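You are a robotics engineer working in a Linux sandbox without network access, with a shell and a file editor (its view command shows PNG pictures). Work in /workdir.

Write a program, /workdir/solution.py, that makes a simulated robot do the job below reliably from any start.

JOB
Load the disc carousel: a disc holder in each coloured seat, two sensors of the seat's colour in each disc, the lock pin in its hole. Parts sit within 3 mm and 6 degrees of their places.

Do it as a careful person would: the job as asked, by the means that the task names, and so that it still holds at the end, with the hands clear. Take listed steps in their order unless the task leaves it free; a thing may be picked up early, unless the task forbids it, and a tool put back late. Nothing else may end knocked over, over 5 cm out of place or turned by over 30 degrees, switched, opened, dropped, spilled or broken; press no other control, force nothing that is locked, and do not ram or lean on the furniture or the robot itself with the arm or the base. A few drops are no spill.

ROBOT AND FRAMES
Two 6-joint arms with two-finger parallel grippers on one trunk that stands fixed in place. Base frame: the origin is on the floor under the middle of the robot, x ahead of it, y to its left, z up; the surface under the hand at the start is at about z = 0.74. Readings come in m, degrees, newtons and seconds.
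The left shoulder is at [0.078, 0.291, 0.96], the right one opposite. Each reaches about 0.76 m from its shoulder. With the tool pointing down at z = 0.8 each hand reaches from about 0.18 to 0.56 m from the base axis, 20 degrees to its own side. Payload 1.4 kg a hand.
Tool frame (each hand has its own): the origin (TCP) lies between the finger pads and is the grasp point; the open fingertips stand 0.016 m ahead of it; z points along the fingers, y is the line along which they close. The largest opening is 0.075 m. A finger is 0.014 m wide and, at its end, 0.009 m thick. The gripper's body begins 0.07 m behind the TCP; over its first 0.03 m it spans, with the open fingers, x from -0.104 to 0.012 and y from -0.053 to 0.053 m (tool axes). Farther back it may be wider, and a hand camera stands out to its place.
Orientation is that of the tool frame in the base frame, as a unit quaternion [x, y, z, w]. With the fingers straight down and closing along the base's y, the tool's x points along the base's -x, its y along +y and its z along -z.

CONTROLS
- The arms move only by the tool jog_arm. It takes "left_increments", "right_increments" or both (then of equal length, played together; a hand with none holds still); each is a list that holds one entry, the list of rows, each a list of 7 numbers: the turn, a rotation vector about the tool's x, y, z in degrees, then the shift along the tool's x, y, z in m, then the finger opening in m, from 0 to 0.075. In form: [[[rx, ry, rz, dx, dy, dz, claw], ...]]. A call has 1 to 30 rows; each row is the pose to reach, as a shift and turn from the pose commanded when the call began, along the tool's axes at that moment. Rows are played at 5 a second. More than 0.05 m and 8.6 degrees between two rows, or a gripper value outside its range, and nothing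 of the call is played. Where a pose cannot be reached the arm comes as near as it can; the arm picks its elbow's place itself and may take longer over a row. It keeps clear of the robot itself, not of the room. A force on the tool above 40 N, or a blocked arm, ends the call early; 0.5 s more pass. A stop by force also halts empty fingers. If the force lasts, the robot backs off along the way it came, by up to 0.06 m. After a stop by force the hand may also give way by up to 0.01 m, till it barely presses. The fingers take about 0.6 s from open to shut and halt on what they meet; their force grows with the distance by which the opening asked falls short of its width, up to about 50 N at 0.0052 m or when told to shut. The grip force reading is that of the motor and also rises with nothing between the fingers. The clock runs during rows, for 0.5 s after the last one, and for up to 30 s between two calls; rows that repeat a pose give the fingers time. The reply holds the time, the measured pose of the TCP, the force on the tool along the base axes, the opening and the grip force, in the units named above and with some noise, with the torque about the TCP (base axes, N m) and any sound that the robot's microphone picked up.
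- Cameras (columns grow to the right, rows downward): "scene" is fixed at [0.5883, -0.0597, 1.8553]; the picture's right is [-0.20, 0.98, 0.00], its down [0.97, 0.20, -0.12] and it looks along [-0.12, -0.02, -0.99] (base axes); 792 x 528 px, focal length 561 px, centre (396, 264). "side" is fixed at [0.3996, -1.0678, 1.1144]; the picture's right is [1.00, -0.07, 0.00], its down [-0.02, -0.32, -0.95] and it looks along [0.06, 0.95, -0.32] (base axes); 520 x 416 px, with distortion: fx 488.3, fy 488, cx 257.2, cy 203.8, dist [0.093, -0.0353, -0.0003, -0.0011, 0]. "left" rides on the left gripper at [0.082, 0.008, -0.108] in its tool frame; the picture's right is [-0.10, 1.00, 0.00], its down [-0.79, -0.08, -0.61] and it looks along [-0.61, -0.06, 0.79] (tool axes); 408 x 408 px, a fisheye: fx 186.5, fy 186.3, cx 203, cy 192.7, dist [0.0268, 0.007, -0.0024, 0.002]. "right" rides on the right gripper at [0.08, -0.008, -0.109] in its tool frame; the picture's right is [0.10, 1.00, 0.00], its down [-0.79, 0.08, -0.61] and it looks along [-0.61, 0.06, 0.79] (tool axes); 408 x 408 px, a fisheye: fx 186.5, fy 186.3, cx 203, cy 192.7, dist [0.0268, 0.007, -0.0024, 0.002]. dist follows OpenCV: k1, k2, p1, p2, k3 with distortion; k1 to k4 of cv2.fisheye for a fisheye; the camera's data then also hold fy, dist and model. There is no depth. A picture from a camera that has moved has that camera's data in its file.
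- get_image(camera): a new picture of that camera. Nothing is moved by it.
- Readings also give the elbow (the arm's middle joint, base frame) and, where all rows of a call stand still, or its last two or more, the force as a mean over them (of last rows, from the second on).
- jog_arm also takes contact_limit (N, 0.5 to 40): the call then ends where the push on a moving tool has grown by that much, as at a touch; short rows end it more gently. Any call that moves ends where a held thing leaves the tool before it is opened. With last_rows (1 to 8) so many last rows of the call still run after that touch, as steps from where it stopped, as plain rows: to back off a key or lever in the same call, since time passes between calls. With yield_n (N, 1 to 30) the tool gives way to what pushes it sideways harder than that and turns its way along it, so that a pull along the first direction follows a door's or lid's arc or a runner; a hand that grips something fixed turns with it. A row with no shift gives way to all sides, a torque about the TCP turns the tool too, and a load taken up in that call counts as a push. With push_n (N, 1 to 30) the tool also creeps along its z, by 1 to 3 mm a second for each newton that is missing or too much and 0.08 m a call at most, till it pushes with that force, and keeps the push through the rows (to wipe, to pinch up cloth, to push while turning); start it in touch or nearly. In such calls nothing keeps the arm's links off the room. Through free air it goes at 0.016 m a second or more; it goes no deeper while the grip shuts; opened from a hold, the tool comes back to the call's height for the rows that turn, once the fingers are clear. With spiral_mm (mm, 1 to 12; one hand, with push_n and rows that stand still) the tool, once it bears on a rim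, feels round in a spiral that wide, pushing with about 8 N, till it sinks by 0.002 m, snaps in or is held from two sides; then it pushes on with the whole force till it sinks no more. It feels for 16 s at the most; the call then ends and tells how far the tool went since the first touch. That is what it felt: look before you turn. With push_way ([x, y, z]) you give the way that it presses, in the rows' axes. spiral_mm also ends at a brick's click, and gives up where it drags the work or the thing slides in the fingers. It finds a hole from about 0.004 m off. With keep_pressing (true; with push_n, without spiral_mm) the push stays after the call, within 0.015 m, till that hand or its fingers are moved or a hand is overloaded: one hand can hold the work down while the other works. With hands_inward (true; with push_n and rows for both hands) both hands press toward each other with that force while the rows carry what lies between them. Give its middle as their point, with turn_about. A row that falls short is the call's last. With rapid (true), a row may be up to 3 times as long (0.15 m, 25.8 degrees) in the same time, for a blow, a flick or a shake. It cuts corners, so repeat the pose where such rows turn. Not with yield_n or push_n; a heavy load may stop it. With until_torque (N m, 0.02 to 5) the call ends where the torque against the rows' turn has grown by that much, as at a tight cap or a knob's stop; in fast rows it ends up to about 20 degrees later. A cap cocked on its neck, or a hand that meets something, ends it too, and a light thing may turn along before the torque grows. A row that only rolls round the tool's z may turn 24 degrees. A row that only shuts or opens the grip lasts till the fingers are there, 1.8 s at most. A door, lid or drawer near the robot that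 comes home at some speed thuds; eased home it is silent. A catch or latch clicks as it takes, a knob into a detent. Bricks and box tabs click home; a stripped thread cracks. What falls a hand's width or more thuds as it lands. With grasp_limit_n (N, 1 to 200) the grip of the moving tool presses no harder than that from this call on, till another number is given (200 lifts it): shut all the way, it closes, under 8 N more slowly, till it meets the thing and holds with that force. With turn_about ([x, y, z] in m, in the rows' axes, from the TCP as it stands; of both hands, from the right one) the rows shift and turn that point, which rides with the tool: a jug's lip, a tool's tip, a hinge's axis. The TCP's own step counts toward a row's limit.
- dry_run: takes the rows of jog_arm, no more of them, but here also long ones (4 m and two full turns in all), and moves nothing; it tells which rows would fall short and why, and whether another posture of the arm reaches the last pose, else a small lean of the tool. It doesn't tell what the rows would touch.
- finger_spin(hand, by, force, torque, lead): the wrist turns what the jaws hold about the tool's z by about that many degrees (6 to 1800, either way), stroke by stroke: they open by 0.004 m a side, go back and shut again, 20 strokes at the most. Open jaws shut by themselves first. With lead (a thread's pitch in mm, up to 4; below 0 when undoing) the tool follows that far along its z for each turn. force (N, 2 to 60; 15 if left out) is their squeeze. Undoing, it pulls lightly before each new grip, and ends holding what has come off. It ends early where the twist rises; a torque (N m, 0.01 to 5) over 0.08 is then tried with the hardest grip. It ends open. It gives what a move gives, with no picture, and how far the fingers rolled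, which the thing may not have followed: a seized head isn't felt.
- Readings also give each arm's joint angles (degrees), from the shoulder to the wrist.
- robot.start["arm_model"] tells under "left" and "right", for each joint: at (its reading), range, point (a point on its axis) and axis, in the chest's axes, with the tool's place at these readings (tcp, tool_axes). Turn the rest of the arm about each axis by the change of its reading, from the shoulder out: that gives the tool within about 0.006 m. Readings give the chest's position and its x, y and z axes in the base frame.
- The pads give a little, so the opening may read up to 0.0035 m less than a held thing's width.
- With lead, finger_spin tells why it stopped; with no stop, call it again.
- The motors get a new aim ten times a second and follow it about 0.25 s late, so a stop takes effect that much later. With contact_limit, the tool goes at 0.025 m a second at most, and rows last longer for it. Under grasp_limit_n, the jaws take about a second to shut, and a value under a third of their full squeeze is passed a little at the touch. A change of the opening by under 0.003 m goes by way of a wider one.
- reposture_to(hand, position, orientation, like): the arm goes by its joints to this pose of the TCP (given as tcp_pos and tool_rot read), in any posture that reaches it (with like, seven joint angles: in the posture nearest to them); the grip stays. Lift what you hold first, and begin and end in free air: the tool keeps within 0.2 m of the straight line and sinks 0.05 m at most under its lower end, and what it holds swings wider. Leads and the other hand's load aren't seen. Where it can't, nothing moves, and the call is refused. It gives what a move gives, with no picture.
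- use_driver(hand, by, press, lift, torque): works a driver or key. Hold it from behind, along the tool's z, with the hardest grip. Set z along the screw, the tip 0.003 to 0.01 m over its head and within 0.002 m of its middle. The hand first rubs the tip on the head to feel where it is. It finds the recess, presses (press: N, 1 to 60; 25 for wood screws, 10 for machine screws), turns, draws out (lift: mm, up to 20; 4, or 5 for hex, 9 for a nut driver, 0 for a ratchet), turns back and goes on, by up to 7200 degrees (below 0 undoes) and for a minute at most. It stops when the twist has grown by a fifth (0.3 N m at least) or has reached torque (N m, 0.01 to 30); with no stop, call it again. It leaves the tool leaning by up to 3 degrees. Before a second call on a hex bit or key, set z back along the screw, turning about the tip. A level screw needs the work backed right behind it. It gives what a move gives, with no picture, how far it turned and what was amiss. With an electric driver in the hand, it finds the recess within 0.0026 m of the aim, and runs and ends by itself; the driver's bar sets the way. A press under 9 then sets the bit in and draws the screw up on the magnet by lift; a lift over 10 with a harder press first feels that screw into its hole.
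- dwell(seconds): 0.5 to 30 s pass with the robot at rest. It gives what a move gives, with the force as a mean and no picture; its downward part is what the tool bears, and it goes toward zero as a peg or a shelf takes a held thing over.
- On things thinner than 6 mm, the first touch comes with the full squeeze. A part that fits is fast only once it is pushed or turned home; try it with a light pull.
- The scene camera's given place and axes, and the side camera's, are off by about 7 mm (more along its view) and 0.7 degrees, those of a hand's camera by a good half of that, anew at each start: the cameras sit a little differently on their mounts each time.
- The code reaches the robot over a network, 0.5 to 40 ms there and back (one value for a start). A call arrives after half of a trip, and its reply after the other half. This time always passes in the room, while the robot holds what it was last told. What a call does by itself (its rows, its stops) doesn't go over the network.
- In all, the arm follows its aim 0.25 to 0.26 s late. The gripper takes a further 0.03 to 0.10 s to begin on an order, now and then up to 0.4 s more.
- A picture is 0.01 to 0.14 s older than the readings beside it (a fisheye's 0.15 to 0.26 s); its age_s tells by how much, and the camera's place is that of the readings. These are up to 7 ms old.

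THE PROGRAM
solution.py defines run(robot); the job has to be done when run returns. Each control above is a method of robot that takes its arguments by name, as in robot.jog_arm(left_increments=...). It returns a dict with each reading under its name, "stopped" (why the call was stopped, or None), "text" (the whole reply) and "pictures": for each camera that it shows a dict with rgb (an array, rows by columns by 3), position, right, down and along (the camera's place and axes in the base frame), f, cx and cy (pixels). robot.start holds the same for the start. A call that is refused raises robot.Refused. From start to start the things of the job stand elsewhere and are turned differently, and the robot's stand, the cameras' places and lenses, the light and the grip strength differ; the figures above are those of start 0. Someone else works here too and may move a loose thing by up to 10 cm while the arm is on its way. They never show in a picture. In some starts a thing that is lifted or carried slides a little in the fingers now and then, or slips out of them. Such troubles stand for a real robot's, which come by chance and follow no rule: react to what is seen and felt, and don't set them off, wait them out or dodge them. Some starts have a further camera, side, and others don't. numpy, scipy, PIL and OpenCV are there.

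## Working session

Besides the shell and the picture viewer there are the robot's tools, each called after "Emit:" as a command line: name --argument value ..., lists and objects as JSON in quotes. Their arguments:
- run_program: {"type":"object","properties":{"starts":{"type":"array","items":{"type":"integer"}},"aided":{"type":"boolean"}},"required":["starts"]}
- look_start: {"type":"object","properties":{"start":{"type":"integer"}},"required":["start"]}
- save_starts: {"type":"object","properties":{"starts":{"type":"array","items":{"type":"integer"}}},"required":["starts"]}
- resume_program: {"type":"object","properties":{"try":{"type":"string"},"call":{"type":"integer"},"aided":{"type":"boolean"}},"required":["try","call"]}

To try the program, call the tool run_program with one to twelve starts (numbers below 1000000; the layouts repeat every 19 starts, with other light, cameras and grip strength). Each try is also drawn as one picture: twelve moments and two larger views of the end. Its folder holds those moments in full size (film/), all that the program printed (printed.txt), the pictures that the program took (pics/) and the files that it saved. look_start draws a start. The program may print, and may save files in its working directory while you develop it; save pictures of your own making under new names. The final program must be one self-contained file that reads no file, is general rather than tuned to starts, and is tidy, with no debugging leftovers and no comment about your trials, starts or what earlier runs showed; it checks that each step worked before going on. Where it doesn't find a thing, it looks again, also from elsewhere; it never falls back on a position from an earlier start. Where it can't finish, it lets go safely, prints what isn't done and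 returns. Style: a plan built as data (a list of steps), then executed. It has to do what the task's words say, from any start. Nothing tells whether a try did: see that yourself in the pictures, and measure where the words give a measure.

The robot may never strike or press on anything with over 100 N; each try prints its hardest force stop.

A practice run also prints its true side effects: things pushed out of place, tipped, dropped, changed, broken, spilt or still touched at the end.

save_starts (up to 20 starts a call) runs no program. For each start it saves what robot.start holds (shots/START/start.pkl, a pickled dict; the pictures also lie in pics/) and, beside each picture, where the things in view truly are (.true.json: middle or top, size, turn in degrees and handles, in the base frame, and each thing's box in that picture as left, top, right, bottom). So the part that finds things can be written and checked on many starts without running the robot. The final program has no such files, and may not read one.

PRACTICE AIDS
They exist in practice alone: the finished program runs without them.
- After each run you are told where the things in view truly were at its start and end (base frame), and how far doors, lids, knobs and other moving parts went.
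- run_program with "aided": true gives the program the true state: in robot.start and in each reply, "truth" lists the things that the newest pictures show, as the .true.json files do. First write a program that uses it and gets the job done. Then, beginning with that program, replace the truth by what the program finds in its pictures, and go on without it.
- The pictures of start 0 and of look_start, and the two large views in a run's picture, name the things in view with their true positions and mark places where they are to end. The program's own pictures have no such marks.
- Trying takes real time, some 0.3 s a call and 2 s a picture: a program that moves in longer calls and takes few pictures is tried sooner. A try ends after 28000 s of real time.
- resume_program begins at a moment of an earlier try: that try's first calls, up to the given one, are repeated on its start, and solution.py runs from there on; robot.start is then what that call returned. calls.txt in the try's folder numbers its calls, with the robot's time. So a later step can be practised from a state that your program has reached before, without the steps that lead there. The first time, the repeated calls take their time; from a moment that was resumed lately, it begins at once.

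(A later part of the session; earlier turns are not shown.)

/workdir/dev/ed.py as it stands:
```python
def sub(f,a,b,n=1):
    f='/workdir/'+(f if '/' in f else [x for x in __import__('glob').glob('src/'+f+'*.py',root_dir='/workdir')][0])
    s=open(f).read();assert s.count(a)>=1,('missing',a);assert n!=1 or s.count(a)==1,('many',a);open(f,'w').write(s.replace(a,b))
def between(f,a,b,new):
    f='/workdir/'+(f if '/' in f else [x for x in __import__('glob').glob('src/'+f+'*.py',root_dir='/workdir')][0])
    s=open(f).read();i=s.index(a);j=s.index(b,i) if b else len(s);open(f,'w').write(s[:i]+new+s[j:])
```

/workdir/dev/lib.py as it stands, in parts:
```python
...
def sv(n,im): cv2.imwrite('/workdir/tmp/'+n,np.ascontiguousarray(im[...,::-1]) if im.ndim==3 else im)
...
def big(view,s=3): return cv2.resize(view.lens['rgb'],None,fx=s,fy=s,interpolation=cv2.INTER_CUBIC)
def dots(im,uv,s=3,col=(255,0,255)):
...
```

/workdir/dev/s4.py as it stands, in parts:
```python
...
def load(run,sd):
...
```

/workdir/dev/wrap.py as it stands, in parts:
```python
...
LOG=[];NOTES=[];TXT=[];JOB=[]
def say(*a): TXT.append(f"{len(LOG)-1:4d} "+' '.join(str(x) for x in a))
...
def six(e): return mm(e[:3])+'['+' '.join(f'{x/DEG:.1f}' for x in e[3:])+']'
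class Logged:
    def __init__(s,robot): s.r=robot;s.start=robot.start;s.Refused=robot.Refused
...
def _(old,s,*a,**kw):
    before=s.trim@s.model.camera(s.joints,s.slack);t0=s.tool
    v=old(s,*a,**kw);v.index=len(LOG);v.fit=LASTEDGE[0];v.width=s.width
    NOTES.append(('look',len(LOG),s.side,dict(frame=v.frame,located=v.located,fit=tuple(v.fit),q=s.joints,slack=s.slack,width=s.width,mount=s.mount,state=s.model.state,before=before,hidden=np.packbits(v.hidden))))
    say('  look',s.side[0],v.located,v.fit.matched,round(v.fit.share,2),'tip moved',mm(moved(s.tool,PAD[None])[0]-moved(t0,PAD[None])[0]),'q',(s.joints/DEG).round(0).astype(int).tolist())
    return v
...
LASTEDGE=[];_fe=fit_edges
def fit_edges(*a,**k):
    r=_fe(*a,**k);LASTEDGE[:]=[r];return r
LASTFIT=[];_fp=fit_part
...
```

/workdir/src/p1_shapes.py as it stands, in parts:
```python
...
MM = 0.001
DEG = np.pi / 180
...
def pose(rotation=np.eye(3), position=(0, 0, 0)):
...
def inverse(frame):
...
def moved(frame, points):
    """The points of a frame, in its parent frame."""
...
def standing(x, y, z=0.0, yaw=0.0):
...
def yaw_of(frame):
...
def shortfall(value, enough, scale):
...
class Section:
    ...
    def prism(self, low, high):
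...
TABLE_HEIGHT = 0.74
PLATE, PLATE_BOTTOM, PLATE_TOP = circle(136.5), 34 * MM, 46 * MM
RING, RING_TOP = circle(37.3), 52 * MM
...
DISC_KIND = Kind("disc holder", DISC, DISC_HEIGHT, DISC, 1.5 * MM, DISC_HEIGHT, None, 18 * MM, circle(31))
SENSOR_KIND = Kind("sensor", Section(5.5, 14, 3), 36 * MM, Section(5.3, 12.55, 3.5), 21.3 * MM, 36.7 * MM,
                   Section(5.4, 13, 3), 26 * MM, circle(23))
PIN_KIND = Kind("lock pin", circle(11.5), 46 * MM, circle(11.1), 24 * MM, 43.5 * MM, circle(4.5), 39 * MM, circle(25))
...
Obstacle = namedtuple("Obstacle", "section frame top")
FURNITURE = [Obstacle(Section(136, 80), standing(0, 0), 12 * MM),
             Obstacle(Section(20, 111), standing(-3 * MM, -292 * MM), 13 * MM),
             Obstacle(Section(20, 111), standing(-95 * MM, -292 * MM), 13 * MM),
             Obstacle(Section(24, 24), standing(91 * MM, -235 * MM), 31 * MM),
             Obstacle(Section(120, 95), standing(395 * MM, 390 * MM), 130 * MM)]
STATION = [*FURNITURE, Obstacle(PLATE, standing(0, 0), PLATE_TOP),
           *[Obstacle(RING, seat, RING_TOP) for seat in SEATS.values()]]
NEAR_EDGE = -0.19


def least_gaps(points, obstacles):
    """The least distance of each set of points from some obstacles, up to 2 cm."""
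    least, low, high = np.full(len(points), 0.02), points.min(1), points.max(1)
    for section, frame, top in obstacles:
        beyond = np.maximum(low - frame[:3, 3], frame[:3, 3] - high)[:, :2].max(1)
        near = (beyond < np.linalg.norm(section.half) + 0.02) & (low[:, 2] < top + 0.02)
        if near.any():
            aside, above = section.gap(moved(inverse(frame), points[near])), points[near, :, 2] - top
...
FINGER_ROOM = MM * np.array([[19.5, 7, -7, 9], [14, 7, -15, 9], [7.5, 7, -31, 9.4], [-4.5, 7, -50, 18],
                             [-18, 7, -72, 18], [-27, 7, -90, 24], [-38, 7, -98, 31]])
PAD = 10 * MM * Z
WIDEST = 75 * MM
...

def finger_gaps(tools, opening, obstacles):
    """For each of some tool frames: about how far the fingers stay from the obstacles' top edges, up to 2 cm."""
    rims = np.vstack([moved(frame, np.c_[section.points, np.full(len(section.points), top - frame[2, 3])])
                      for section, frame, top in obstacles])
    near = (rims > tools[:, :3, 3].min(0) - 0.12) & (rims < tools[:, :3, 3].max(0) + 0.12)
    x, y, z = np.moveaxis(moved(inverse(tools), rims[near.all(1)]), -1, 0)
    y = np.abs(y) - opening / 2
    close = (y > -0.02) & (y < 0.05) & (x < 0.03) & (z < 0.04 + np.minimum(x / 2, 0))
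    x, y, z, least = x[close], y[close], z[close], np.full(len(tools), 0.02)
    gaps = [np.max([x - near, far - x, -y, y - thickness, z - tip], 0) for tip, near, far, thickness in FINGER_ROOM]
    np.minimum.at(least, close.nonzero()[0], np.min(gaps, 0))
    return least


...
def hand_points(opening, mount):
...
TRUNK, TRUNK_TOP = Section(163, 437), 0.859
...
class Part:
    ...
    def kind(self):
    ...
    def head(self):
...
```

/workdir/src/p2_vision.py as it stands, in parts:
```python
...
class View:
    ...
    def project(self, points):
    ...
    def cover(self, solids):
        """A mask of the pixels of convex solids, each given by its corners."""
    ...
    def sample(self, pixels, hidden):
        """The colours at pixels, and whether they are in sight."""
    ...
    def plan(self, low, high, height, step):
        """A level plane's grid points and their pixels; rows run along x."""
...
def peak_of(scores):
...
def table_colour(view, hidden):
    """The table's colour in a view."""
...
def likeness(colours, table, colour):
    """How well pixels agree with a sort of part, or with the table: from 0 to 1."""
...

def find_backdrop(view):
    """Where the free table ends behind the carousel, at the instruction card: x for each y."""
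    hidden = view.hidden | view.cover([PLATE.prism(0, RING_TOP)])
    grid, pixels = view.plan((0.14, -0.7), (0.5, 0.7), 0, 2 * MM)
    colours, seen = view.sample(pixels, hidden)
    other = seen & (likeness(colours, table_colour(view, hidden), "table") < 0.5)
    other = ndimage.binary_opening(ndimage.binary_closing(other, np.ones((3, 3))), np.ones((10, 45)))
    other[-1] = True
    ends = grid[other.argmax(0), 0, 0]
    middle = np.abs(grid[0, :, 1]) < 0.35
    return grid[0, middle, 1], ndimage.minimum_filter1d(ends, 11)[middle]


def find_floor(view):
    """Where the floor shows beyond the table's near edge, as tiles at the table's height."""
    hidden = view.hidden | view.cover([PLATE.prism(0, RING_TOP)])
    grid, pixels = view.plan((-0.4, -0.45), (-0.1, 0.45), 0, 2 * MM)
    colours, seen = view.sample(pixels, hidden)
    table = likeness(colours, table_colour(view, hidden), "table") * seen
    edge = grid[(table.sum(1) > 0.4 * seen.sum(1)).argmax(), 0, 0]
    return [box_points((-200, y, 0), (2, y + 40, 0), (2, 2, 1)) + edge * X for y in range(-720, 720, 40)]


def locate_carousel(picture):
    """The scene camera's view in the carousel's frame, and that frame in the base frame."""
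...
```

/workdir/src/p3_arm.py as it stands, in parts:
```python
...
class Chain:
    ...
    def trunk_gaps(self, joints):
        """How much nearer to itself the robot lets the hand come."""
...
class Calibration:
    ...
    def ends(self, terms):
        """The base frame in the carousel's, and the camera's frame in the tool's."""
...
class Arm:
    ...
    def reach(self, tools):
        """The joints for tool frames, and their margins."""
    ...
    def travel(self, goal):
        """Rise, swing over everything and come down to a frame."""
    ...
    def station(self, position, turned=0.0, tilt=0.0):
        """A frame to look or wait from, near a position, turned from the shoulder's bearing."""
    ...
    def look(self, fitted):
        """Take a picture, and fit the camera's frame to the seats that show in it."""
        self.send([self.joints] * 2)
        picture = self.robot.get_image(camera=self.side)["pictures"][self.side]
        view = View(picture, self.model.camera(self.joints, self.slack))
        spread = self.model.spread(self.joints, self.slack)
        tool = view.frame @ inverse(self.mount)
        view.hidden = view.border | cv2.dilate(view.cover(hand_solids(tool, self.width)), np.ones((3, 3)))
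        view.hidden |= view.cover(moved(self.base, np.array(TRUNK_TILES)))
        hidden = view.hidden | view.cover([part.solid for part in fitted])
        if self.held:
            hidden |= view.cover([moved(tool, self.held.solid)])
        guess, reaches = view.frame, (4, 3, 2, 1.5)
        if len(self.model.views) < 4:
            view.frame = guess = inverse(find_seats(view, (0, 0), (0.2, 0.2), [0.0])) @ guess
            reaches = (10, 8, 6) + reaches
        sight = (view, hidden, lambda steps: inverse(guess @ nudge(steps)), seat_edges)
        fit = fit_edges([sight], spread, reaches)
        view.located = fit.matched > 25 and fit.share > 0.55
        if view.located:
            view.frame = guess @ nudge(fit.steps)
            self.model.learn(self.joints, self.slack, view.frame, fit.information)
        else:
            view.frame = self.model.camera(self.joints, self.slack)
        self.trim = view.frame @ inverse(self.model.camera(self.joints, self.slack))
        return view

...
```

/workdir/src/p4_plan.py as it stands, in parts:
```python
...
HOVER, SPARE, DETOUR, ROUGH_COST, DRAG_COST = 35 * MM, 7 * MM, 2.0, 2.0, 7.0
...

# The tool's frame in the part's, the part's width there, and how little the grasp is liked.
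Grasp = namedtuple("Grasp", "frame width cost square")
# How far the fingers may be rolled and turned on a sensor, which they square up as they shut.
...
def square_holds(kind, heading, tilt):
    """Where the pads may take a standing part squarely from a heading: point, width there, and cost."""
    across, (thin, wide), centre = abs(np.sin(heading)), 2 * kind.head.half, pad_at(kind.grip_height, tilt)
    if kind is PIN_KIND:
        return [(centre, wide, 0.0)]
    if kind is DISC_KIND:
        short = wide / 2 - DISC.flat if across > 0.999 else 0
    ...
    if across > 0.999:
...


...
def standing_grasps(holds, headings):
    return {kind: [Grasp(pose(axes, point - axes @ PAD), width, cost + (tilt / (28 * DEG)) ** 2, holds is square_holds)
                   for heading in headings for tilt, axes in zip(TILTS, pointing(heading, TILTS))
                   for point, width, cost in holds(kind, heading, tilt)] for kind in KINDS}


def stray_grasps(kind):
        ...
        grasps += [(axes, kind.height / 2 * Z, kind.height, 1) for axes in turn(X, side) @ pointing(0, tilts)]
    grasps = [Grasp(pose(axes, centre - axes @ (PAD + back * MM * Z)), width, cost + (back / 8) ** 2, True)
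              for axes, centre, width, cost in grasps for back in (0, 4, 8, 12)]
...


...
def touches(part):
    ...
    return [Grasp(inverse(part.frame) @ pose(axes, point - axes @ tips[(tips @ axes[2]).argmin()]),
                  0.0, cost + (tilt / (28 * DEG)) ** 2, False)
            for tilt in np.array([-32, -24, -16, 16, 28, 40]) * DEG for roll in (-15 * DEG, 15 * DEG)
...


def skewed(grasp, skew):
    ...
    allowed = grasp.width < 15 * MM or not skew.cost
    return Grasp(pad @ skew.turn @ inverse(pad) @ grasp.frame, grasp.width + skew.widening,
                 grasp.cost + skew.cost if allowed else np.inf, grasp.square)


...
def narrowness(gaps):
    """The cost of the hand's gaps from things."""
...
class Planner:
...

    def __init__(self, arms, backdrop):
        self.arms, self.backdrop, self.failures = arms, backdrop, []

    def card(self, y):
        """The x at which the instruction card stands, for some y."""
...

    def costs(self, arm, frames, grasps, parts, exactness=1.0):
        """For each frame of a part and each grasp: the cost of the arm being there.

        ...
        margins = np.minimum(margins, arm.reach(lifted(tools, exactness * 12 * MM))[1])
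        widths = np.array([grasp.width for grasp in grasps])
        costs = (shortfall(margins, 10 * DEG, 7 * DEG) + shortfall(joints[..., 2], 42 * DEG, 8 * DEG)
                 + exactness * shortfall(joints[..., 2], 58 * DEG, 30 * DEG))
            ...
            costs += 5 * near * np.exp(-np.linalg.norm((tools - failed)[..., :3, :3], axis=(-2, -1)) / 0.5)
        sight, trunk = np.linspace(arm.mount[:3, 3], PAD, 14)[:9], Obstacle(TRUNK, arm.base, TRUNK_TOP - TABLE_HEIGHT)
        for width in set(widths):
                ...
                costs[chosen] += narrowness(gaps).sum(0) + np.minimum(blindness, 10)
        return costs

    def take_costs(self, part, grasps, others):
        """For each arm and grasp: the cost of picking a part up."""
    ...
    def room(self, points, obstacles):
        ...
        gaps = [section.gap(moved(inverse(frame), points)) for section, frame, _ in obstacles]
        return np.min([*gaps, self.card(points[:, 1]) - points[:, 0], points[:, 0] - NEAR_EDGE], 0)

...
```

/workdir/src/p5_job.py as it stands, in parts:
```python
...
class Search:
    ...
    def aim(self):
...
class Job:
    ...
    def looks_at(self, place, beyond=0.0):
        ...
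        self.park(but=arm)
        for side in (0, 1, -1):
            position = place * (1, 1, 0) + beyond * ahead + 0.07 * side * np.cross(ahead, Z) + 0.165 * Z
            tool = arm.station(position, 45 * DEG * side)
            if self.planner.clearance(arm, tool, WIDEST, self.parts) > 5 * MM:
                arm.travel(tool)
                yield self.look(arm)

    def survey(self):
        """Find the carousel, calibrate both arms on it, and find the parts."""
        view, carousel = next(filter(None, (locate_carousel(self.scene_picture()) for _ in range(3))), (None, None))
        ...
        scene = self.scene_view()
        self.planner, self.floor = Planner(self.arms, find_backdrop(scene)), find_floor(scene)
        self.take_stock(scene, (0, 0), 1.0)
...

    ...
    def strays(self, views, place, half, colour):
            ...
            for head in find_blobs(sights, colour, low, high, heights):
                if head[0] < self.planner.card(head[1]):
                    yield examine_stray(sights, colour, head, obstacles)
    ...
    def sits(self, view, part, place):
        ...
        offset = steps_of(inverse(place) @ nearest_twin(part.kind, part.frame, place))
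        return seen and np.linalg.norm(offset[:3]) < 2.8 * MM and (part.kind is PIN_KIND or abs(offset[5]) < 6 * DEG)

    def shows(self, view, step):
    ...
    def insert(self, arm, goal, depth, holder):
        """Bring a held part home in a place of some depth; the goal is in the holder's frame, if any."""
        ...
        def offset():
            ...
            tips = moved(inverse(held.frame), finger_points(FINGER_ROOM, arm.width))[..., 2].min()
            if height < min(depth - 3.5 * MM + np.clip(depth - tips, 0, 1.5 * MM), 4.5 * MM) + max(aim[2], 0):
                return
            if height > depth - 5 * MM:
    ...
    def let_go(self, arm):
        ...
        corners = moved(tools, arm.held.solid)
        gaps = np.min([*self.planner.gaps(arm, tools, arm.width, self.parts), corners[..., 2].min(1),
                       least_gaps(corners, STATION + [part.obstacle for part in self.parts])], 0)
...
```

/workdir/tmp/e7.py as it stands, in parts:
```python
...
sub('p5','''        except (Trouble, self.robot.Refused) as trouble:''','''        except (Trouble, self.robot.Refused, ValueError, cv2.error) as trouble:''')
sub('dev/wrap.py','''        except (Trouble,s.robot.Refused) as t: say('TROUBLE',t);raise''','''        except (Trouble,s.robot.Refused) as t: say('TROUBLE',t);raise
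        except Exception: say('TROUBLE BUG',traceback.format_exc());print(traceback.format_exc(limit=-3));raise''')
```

```bash
cd /workdir; cat > tmp/e.py <<'E'
import sys;sys.path.insert(0,'dev')
from ed import *
# 1. the fingers' sweep
sub('p1','''def finger_gaps(tools, opening, obstacles):
    """For each of some tool frames: about how far the fingers stay from the obstacles' top edges, up to 2 cm."""
''','''def finger_gaps(tools, shut, opening, obstacles):
    """For each tool frame: about how far fingers that open or shut stay from the obstacles' top edges, up to 2 cm."""
''')
sub('p1','''    y = np.abs(y) - opening / 2
    close = (y > -0.02) & (y < 0.05) & (x < 0.03) & (z < 0.04 + np.minimum(x / 2, 0))
''','''    y, stroke = np.abs(y) - opening / 2, (opening - shut) / 2
    close = (y > -0.02 - stroke) & (y < 0.05) & (x < 0.03) & (z < 0.04 + np.minimum(x / 2, 0))
''')
sub('p1','''    gaps = [np.max([x - near, far - x, -y, y - thickness, z - tip], 0) for tip, near, far, thickness in FINGER_ROOM]
''','''    gaps = [np.max([x - near, far - x, -y - stroke, y - thickness, z - tip], 0)
            for tip, near, far, thickness in FINGER_ROOM]
''')
sub('p4','''# The tool's frame in the part's, the part's width there, and how little the grasp is liked.
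Grasp = namedtuple("Grasp", "frame width cost square")''','''# The tool's frame in the part's, the part's width there, how far the fingers may shut, and how little it is liked.
Grasp = namedtuple("Grasp", "frame width shut cost square")''')
sub('p4','''    return {kind: [Grasp(pose(axes, point - axes @ PAD), width, cost + (tilt / (28 * DEG)) ** 2, holds is square_holds)
''','''    square = holds is square_holds
    return {kind: [Grasp(pose(axes, point - axes @ PAD), width, width if square else min(width, 2 * min(kind.head.half)),
                         cost + (tilt / (28 * DEG)) ** 2, square)
''')
sub('p4','''(PAD + back * MM * Z)), width, cost''','''(PAD + back * MM * Z)), width, width, cost''')
sub('p4','''                  0.0, cost + (tilt''','''                  0.0, 0.0, cost + (tilt''')
sub('p4','''grasp.width + skew.widening,
''','''grasp.width + skew.widening, grasp.shut,
''')
between('p4','''    def __init__(self, arms, backdrop):''','''    def costs(self''','''    def __init__(self, arms, card):
        self.arms, self.card, self.failures = arms, card, []

    def gaps(self, arm, tools, shut, opening, parts):
        """How far the hand stays from table and card, from things, and from the trunk, at some tool frames."""
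        opening, obstacles = min(opening, WIDEST), STATION + [part.obstacle for part in parts]
        points = moved(tools, hand_points(opening, arm.mount))
        return np.array([np.minimum(points[..., 2] + 6 * MM, card_gaps(self.card, points)).min(1),
                         np.minimum(least_gaps(points, obstacles), finger_gaps(tools, shut, opening, obstacles)),
                         arm.chain.trunk_gaps(arm.reach(tools)[0]) - 5 * MM])

    def clearance(self, arm, tool, opening, parts):
        return self.gaps(arm, tool[None], opening, opening, parts).min()

''')
sub('p4','''        widths = np.array([grasp.width for grasp in grasps])
''','''        strokes = np.array([(grasp.shut, grasp.width) for grasp in grasps])
''')
between('p4','''        sight, trunk = np.linspace''','''        return costs

    def take_costs''','''        sight = np.linspace(arm.mount[:3, 3], PAD, 14)[:9]
        screens = [Obstacle(TRUNK, arm.base, TRUNK_TOP - TABLE_HEIGHT), *FURNITURE]
        for shut, width in np.unique(strokes, axis=0):
            chosen = np.isfinite(costs) & (strokes == (shut, width)).all(1)
            if chosen.any():
                gaps = self.gaps(arm, tools[chosen], shut, width + SPARE, parts)
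                blindness = shortfall(least_gaps(moved(tools[chosen], sight), screens), 14 * MM, 7 * MM)
                costs[chosen] += narrowness(gaps).sum(0) + np.minimum(blindness, 10)
''')
sub('p4','''self.card(points[:, 1]) - points[:, 0], points''','''card_gaps(self.card, points * (1, 1, 0)), points''')
sub('p5','''self.planner.gaps(arm, tools, arm.width, self.parts)''','''self.planner.gaps(arm, tools, arm.width, arm.width, self.parts)''')
sub('p5','''if head[0] < self.planner.card(head[1]):''','''if card_gaps(self.planner.card, head[None] * (1, 1, 0)) > 0:''')
sub('p5','find_backdrop(scene)','find_card(scene)')
# 2. the card
sub('p1','''NEAR_EDGE = -0.19

''','''NEAR_EDGE = -0.19
CARD_WIDTH, CARD_LEAN = 436 * MM, 29 * DEG


def card_gaps(card, points):
    """The distance of points from the instruction card, which leans back from the frame at the middle of its foot."""
    x, y, z = np.moveaxis(moved(inverse(card), points), -1, 0)
    return np.maximum(np.minimum(z, 0.3) * np.sin(CARD_LEAN) - x * np.cos(CARD_LEAN), np.abs(y) - CARD_WIDTH / 2)

''')
between('p2','def find_backdrop','def find_floor','''def find_card(view):
    """The frame at the middle of the instruction card's foot: the straight line at which the free table ends."""
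    step, hidden = 2 * MM, view.hidden | view.cover([PLATE.prism(0, RING_TOP)])
    grid, pixels = view.plan((0.14, -0.5), (0.5, 0.5), 0, step)
    colours, seen = view.sample(pixels, hidden)
    other = seen & (likeness(colours, table_colour(view, hidden), "table") < 0.5)
    other = ndimage.binary_opening(ndimage.binary_closing(other, np.ones((3, 3))), np.ones((10, 45)))
    other[-1] = True
    x, y = grid[other.argmax(0), 0, 0], grid[0, :, 1]
    slopes, depths = np.arange(-0.25, 0.25, 0.005), np.arange(0.15, 0.35, step)
    nearness = np.maximum(1 - np.abs(x - slopes[:, None, None] * y - depths[:, None]) / (5 * MM), 0)
    slope, depth, middle = peak_of(ndimage.uniform_filter1d(nearness, round(CARD_WIDTH / step), mode="constant"))
    return standing(depths[depth] + slopes[slope] * y[middle], y[middle], 0, -np.arctan(slopes[slope]))


''')
# 4. the pin
sub('p4','''        return [(centre, wide, 0.0)]''','''        return [(centre + up * MM * Z, wide, up / 5) for up in (0, 5)]''')
sub('p5','''            if height < min(depth - 3.5 * MM + np.clip(depth - tips, 0, 1.5 * MM), 4.5 * MM) + max(aim[2], 0):
''','''            home = min(depth - 3.5 * MM + np.clip(depth - tips, 0, 1.5 * MM), max(4.5 * MM, depth / 3))
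            if height < home + max(aim[2], 0):
''')
# 5. places to look from
sub('p5','''        for side in (0, 1, -1):
            position = place * (1, 1, 0) + beyond * ahead + 0.07 * side * np.cross(ahead, Z) + 0.165 * Z
            tool = arm.station(position, 45 * DEG * side)
            if self.planner.clearance(arm, tool, WIDEST, self.parts) > 5 * MM:
                arm.travel(tool)
                yield self.look(arm)
''','''        for side in (0, 1, -1):
            for back in (0, 0.04, 0.08, 0.12):
                position = place * (1, 1, 0) + (beyond - back) * ahead + 0.07 * side * np.cross(ahead, Z) + 0.165 * Z
                tool = arm.station(position, 45 * DEG * side)
                if self.planner.clearance(arm, tool, WIDEST, self.parts) > 5 * MM:
                    arm.travel(tool)
                    yield self.look(arm)
                    break
''')
# 6. inspection
sub('p5','''        return seen and np.linalg.norm(offset[:3]) < 2.8 * MM and (part.kind is PIN_KIND or abs(offset[5]) < 6 * DEG)
''','''        leeway = {DISC_KIND: 3.5 * DEG, SENSOR_KIND: 5 * DEG, PIN_KIND: np.inf}[part.kind]
        return seen and np.linalg.norm(offset[:3]) < 2.8 * MM and abs(offset[5]) < leeway
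''')
# 7. a stretched arm sags beyond the model
sub('p3','''        fit = fit_edges([sight], spread, reaches)
''','''        fit = fit_edges([sight], spread, reaches)
        if fit.share < 0.7:
            wider = fit_edges([sight], np.array([4 * MM] * 3 + [0.8 * DEG] * 3), (10, 8, 6, 4, 3, 2, 1.5))
            if wider.matched > 40 and wider.share > max(fit.share + 0.15, 0.7):
                fit = wider
''')
sub('dev/wrap.py','''    r=_fe(*a,**k);LASTEDGE[:]=[r];return r''','''    r=_fe(*a,**k);LASTEDGE.append(r);return r''')
sub('dev/wrap.py','''    v=old(s,*a,**kw);v.index=len(LOG);v.fit=LASTEDGE[0];v.width=s.width
''','''    LASTEDGE.clear();v=old(s,*a,**kw);v.index=len(LOG);f,w=LASTEDGE[0],LASTEDGE[-1];v.width=s.width
    v.fit=w if w.matched>40 and w.share>max(f.share+.15,.7) else f
    if v.fit is not f: say('  WIDER',f.matched,round(f.share,2),six(w.steps))
''')
E
python3 tmp/e.py; grep -n "find_backdrop\|backdrop\|\.gaps(\|finger_gaps" dev/*.py | cut -c1-150; cat dev/lay.py
cat > dev/card.py <<'E'
from lib import *
out=pickle.load(open('tmp/scenes.pkl','rb'));ims=[]
for s in sorted(out,key=lambda s:(s%19,s)):
    p=dict(out[s]);p['rgb']=cv2.imdecode(p['rgb'],1);view,C=locate_carousel(p)
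    t=time.time();F=find_card(view);print(s%19,s,(F[:2,3]*1000).round(),round(yaw_of(F)/DEG,1),round(time.time()-t,2))
    if s in (54,35,57,60,47,71,56,46,45):
        ys=np.linspace(-CARD_WIDTH/2,CARD_WIDTH/2,60);zs=np.linspace(0,.3,30)
        pts=np.vstack([np.c_[0*ys,ys,0*ys]]+[np.c_[zs*np.tan(CARD_LEAN),0*zs+y,zs] for y in ys[[0,-1]]])
        ims.append(cv2.resize(dots(big(view,1),view.project(moved(F,pts)),1),None,fx=.75,fy=.75,interpolation=cv2.INTER_AREA))
sv('a.png',np.vstack([np.hstack(ims[i:i+3]) for i in (0,3,6)]))
E
OMP_NUM_THREADS=1 python3 dev/card.py | paste - - - 
```

```text
dev/card.py:15:    y,x=find_backdrop(view);m=x<x.min()+0.016
dev/k9.py:13:        g=grasps[k];print(a,round(costs[a,k],1),g.square,g.width,round(np.arcsin(-g.frame[2,0])/DEG),job.planner.gaps(job.arms[a],(p.fram
dev/path2.py:11:        g=np.array([np.minimum(least_gaps(pts,[o]),finger_gaps(tools,d['width'],[o])) for o in obs])
dev/replay.py:11:    view,_=locate_carousel(p);job.scene_frame=view.frame;job.planner=Planner(job.arms,find_backdrop(view));job.floor=find_floor(view)
dev/res.py:11:    view,_=locate_carousel(pic);job.scene_frame=view.frame;job.planner=Planner(job.arms,find_backdrop(view))
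dev/stuck.py:15:        fg=[finger_gaps(T[None],w,[o])[0] for o in obs]
dev/t1.py:6:    by,bx=find_backdrop(view)
dev/t10.py:23:        best=f"{arm.side[0]} c{c[b]:.1f} h{D[b,0]/DEG:.0f} t{D[b,1]/DEG:.0f} r{D[b,2]/DEG:.0f} al{D[b,3]*1000:.0f} up{D[b,4]*1000:.0f} w
dev/t11.py:13:        if m>0: R.append((room.gaps(arm,T[None],0.017,others)[:,0],h,round(t/DEG),al,(j/DEG).round(),round(m/DEG)))
dev/t11.py:22:        F,w=tools_of(DISC_KIND,D);T=p.frame@F;j,m=arm.reach(T);G=room.gaps(arm,T,0.063,others);c=np.where(m>2*DEG,-G.min(0),9)
dev/t18.py:10:        print(arm.side,round(c[a,k],1),'head',round(yaw_of(T@pose(turn(Z,np.pi)))/DEG),'tilt',round(np.arcsin(-T[2,0])/DEG),'w',g.width,
dev/t19.py:19:        g=P.gaps(arm,T[ok],65*MM,others);k=g.min(0).argmax()
dev/t2.py:7:    return f"{l.arm.side[0]}{'' if l.grasp.square else ' ROUGH' if l.grasp.width else ' DRAG'} t{np.degrees(np.arcsin(-l.grasp.frame[2,0])
dev/t3.py:8:    print('==',s,C[:2,3],'card',room.backdrop[1].min().round(3))
dev/t5.py:12:    k=room.backdrop[1]<0.4;print(s,C[:2,3],'card x',room.backdrop[1].min().round(3),'y',room.backdrop[0][k][[0,-1]].round(2) if k.any() e
dev/t6.py:10:    if b[0]<(0.2 if col=='black' else 0.17) or np.hypot(*b)<0.21 or d>0.62 or xy[0]>np.interp(xy[1],*room.backdrop,left=9,right=9)-(0.04 
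dev/t8.py:14:        R.append((gap,arm.side,round(g.width*1000),'tilt',round(np.arcsin(-t[2,0])/DEG),'head',round(np.arctan2(-t[1,0],-t[0,0])/DEG),(st
from lib import *
import types
CC=pickle.load(open('tmp/car2.pkl','rb'))
def layout(s):
    st=pickle.load(open(f'shots/{s}/start.pkl','rb'))
    C,(by,bx)=CC[s];C=standing(np.round((C[0,3]-0.03)/0.05)*0.05+0.03,np.round((C[1,3]-0.03)/0.05)*0.05+0.03,0.74)
    bx=np.where(bx<0.155,0.5,bx)
    robot=types.SimpleNamespace(start=st)
    arms=[Arm(robot,sd) for sd in ('left','right')]
    for a in arms: a.model.carousel=C
    room=Planner(arms,(by,bx))
    P=truth(s)
    for p in P:
        p.frame=inverse(C)@p.frame@standing(0,0,0,-90*DEG if p.colour=='black' else 90*DEG)
        if p.colour=='black': p.frame=p.frame@standing(0.002,0)
    return C,arms,room,P
0 0 [261.   8.] 6.8 0.14	0 38 [259.  -8.] 6.8 0.09	0 57 [263.  -8.] 6.8 0.09
1 39 [270. -70.] 6.6 0.09	1 58 [266. -70.] 6.6 0.09	2 2 [266. -12.] -0.6 0.14
2 40 [266. -10.] -0.9 0.09	2 59 [266. -12.] -0.9 0.1	3 41 [ 243. -166.] 14.0 0.08
3 60 [ 249. -174.] 14.0 0.09	4 23 [226. -44.] -0.0 0.13	4 42 [224. -48.] -0.0 0.09
4 61 [222. -48.] -0.0 0.09	5 5 [228. -88.] 1.1 0.09	5 43 [225. -90.] 0.9 0.09
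5 62 [230. -92.] 1.1 0.13	6 25 [203.  62.] 1.1 0.09	7 26 [271. -40.] 9.9 0.09
7 45 [278. -44.] 10.2 0.09	8 27 [216.  60.] -1.7 0.09	8 46 [219.  64.] -2.3 0.12
9 9 [206.  78.] -9.9 0.09	9 28 [213.  88.] -9.9 0.09	9 47 [213.  86.] -10.2 0.09
10 48 [245. -48.] 1.7 0.1	10 67 [242. -46.] 2.3 0.09	11 11 [245.  10.] 4.3 0.09
11 30 [244.  -4.] 4.6 0.09	11 49 [243. -18.] 4.3 0.1	12 12 [228. -92.] -5.1 0.12
12 31 [221. -96.] -5.4 0.09	13 13 [264.  30.] 0.6 0.09	13 51 [264.  34.] -0.0 0.09
14 52 [256.  76.] -11.6 0.09	14 71 [261. 116.] -11.3 0.13	15 34 [273. -28.] 5.7 0.09
15 72 [275.  -8.] 5.7 0.09	16 16 [216.   4.] -1.4 0.09	16 35 [222.   8.] -1.1 0.09
16 54 [216.   4.] -1.1 0.12	17 36 [260.  26.] 4.0 0.09	18 37 [ 241. -100.] -4.0 0.09
18 56 [ 243. -102.] -4.0 0.09		
```

View /workdir/tmp/a.png

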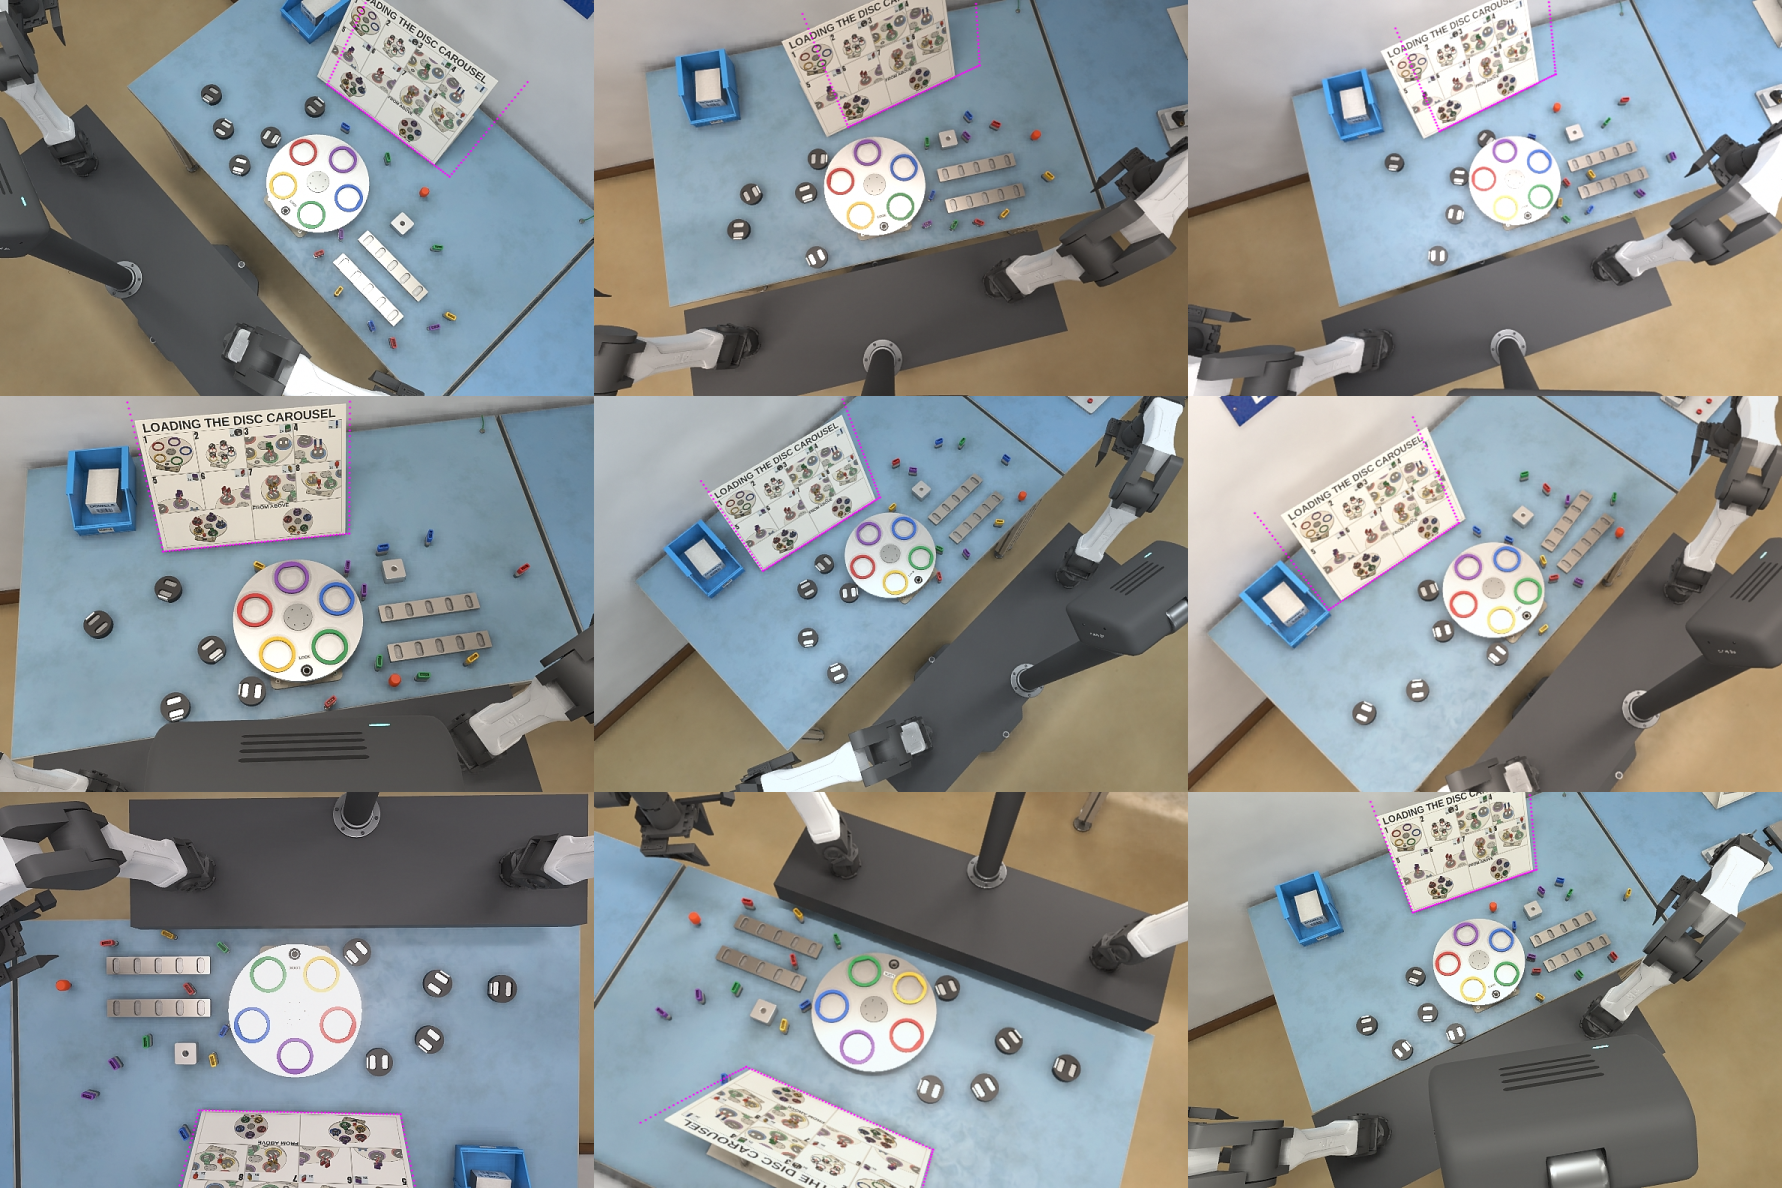

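```bash
cd /workdir; ls; ls dev src; wc src/*; cat dev/build.sh; cat dev/card.py
```

```text
dev
pics
runs
shots
solution.py
src
start0
tmp
dev:
a1.py
a2.py
a3.py
a4.py
a5.py
a6.py
b1.py
base1.py
build.sh
c1.py
c2.py
cal0.py
cal1.py
cal2.py
cam0.py
card.py
col0.py
crop0.py
drops.py
e10.py
e11.py
e5.py
e6.py
e7.py
e8.py
e9.py
ed.py
exp2.py
exp3.py
fing0.py
fr0.py
g1.py
g2.py
geo0.py
h0.py
h1.py
h2.py
h3.py
h4.py
hist.py
hull.py
inject.py
k1.py
k2.py
k3.py
k4.py
k5.py
k6.py
k7.py
k8.py
k9.py
kin0.py
lay.py
lay0.py
lib.py
lz.py
m1.py
m2.py
path.py
path2.py
probe_finger.py
probe_rim.py
probe_self.py
probe_trunk.py
probe_trunk2.py
probe_trunk3.py
replay.py
res.py
rim.py
s1.py
s2.py
s3.py
s4.py
s5.py
s6.py
s7.py
s8.py
short.py
sil.py
so.py
stuck.py
t0.py
t1.py
t10.py
t11.py
t12.py
t13.py
t14.py
t15.py
t16.py
t17.py
t18.py
t19.py
t2.py
t3.py
t4.py
t5.py
t6.py
t7.py
t8.py
t9.py
trunk.py
trunk2.py
trunk3.py
trunk4.py
u1.py
u2.py
unused.py
v.py
v2.py
v3.py
wide.py
wrap.py
z.py

src:
p1_shapes.py
p2_vision.py
p3_arm.py
p4_plan.py
p5_job.py
   320   1799  13332 src/p1_shapes.py
   517   3387  26954 src/p2_vision.py
   439   2896  24449 src/p3_arm.py
   274   2245  16610 src/p4_plan.py
   581   3538  29137 src/p5_job.py
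  2131  13865 110482 total
#!/bin/sh
cd /workdir
python3 - "$@" <<'P'
import sys,glob
files=sorted(glob.glob('src/p[0-9]*.py'))+sys.argv[1:]
open('solution.py','w').write('\n\n\n'.join(open(f).read().strip('\n') for f in files)+'\n')
P
python3 -m py_compile solution.py && rm -rf __pycache__
from lib import *
out=pickle.load(open('tmp/scenes.pkl','rb'));ims=[]
for s in sorted(out,key=lambda s:(s%19,s)):
    p=dict(out[s]);p['rgb']=cv2.imdecode(p['rgb'],1);view,C=locate_carousel(p)
    t=time.time();F=find_card(view);print(s%19,s,(F[:2,3]*1000).round(),round(yaw_of(F)/DEG,1),round(time.time()-t,2))
    if s in (54,35,57,60,47,71,56,46,45):
        ys=np.linspace(-CARD_WIDTH/2,CARD_WIDTH/2,60);zs=np.linspace(0,.3,30)
        pts=np.vstack([np.c_[0*ys,ys,0*ys]]+[np.c_[zs*np.tan(CARD_LEAN),0*zs+y,zs] for y in ys[[0,-1]]])
        ims.append(cv2.resize(dots(big(view,1),view.project(moved(F,pts)),1),None,fx=.75,fy=.75,interpolation=cv2.INTER_AREA))
sv('a.png',np.vstack([np.hstack(ims[i:i+3]) for i in (0,3,6)]))
```

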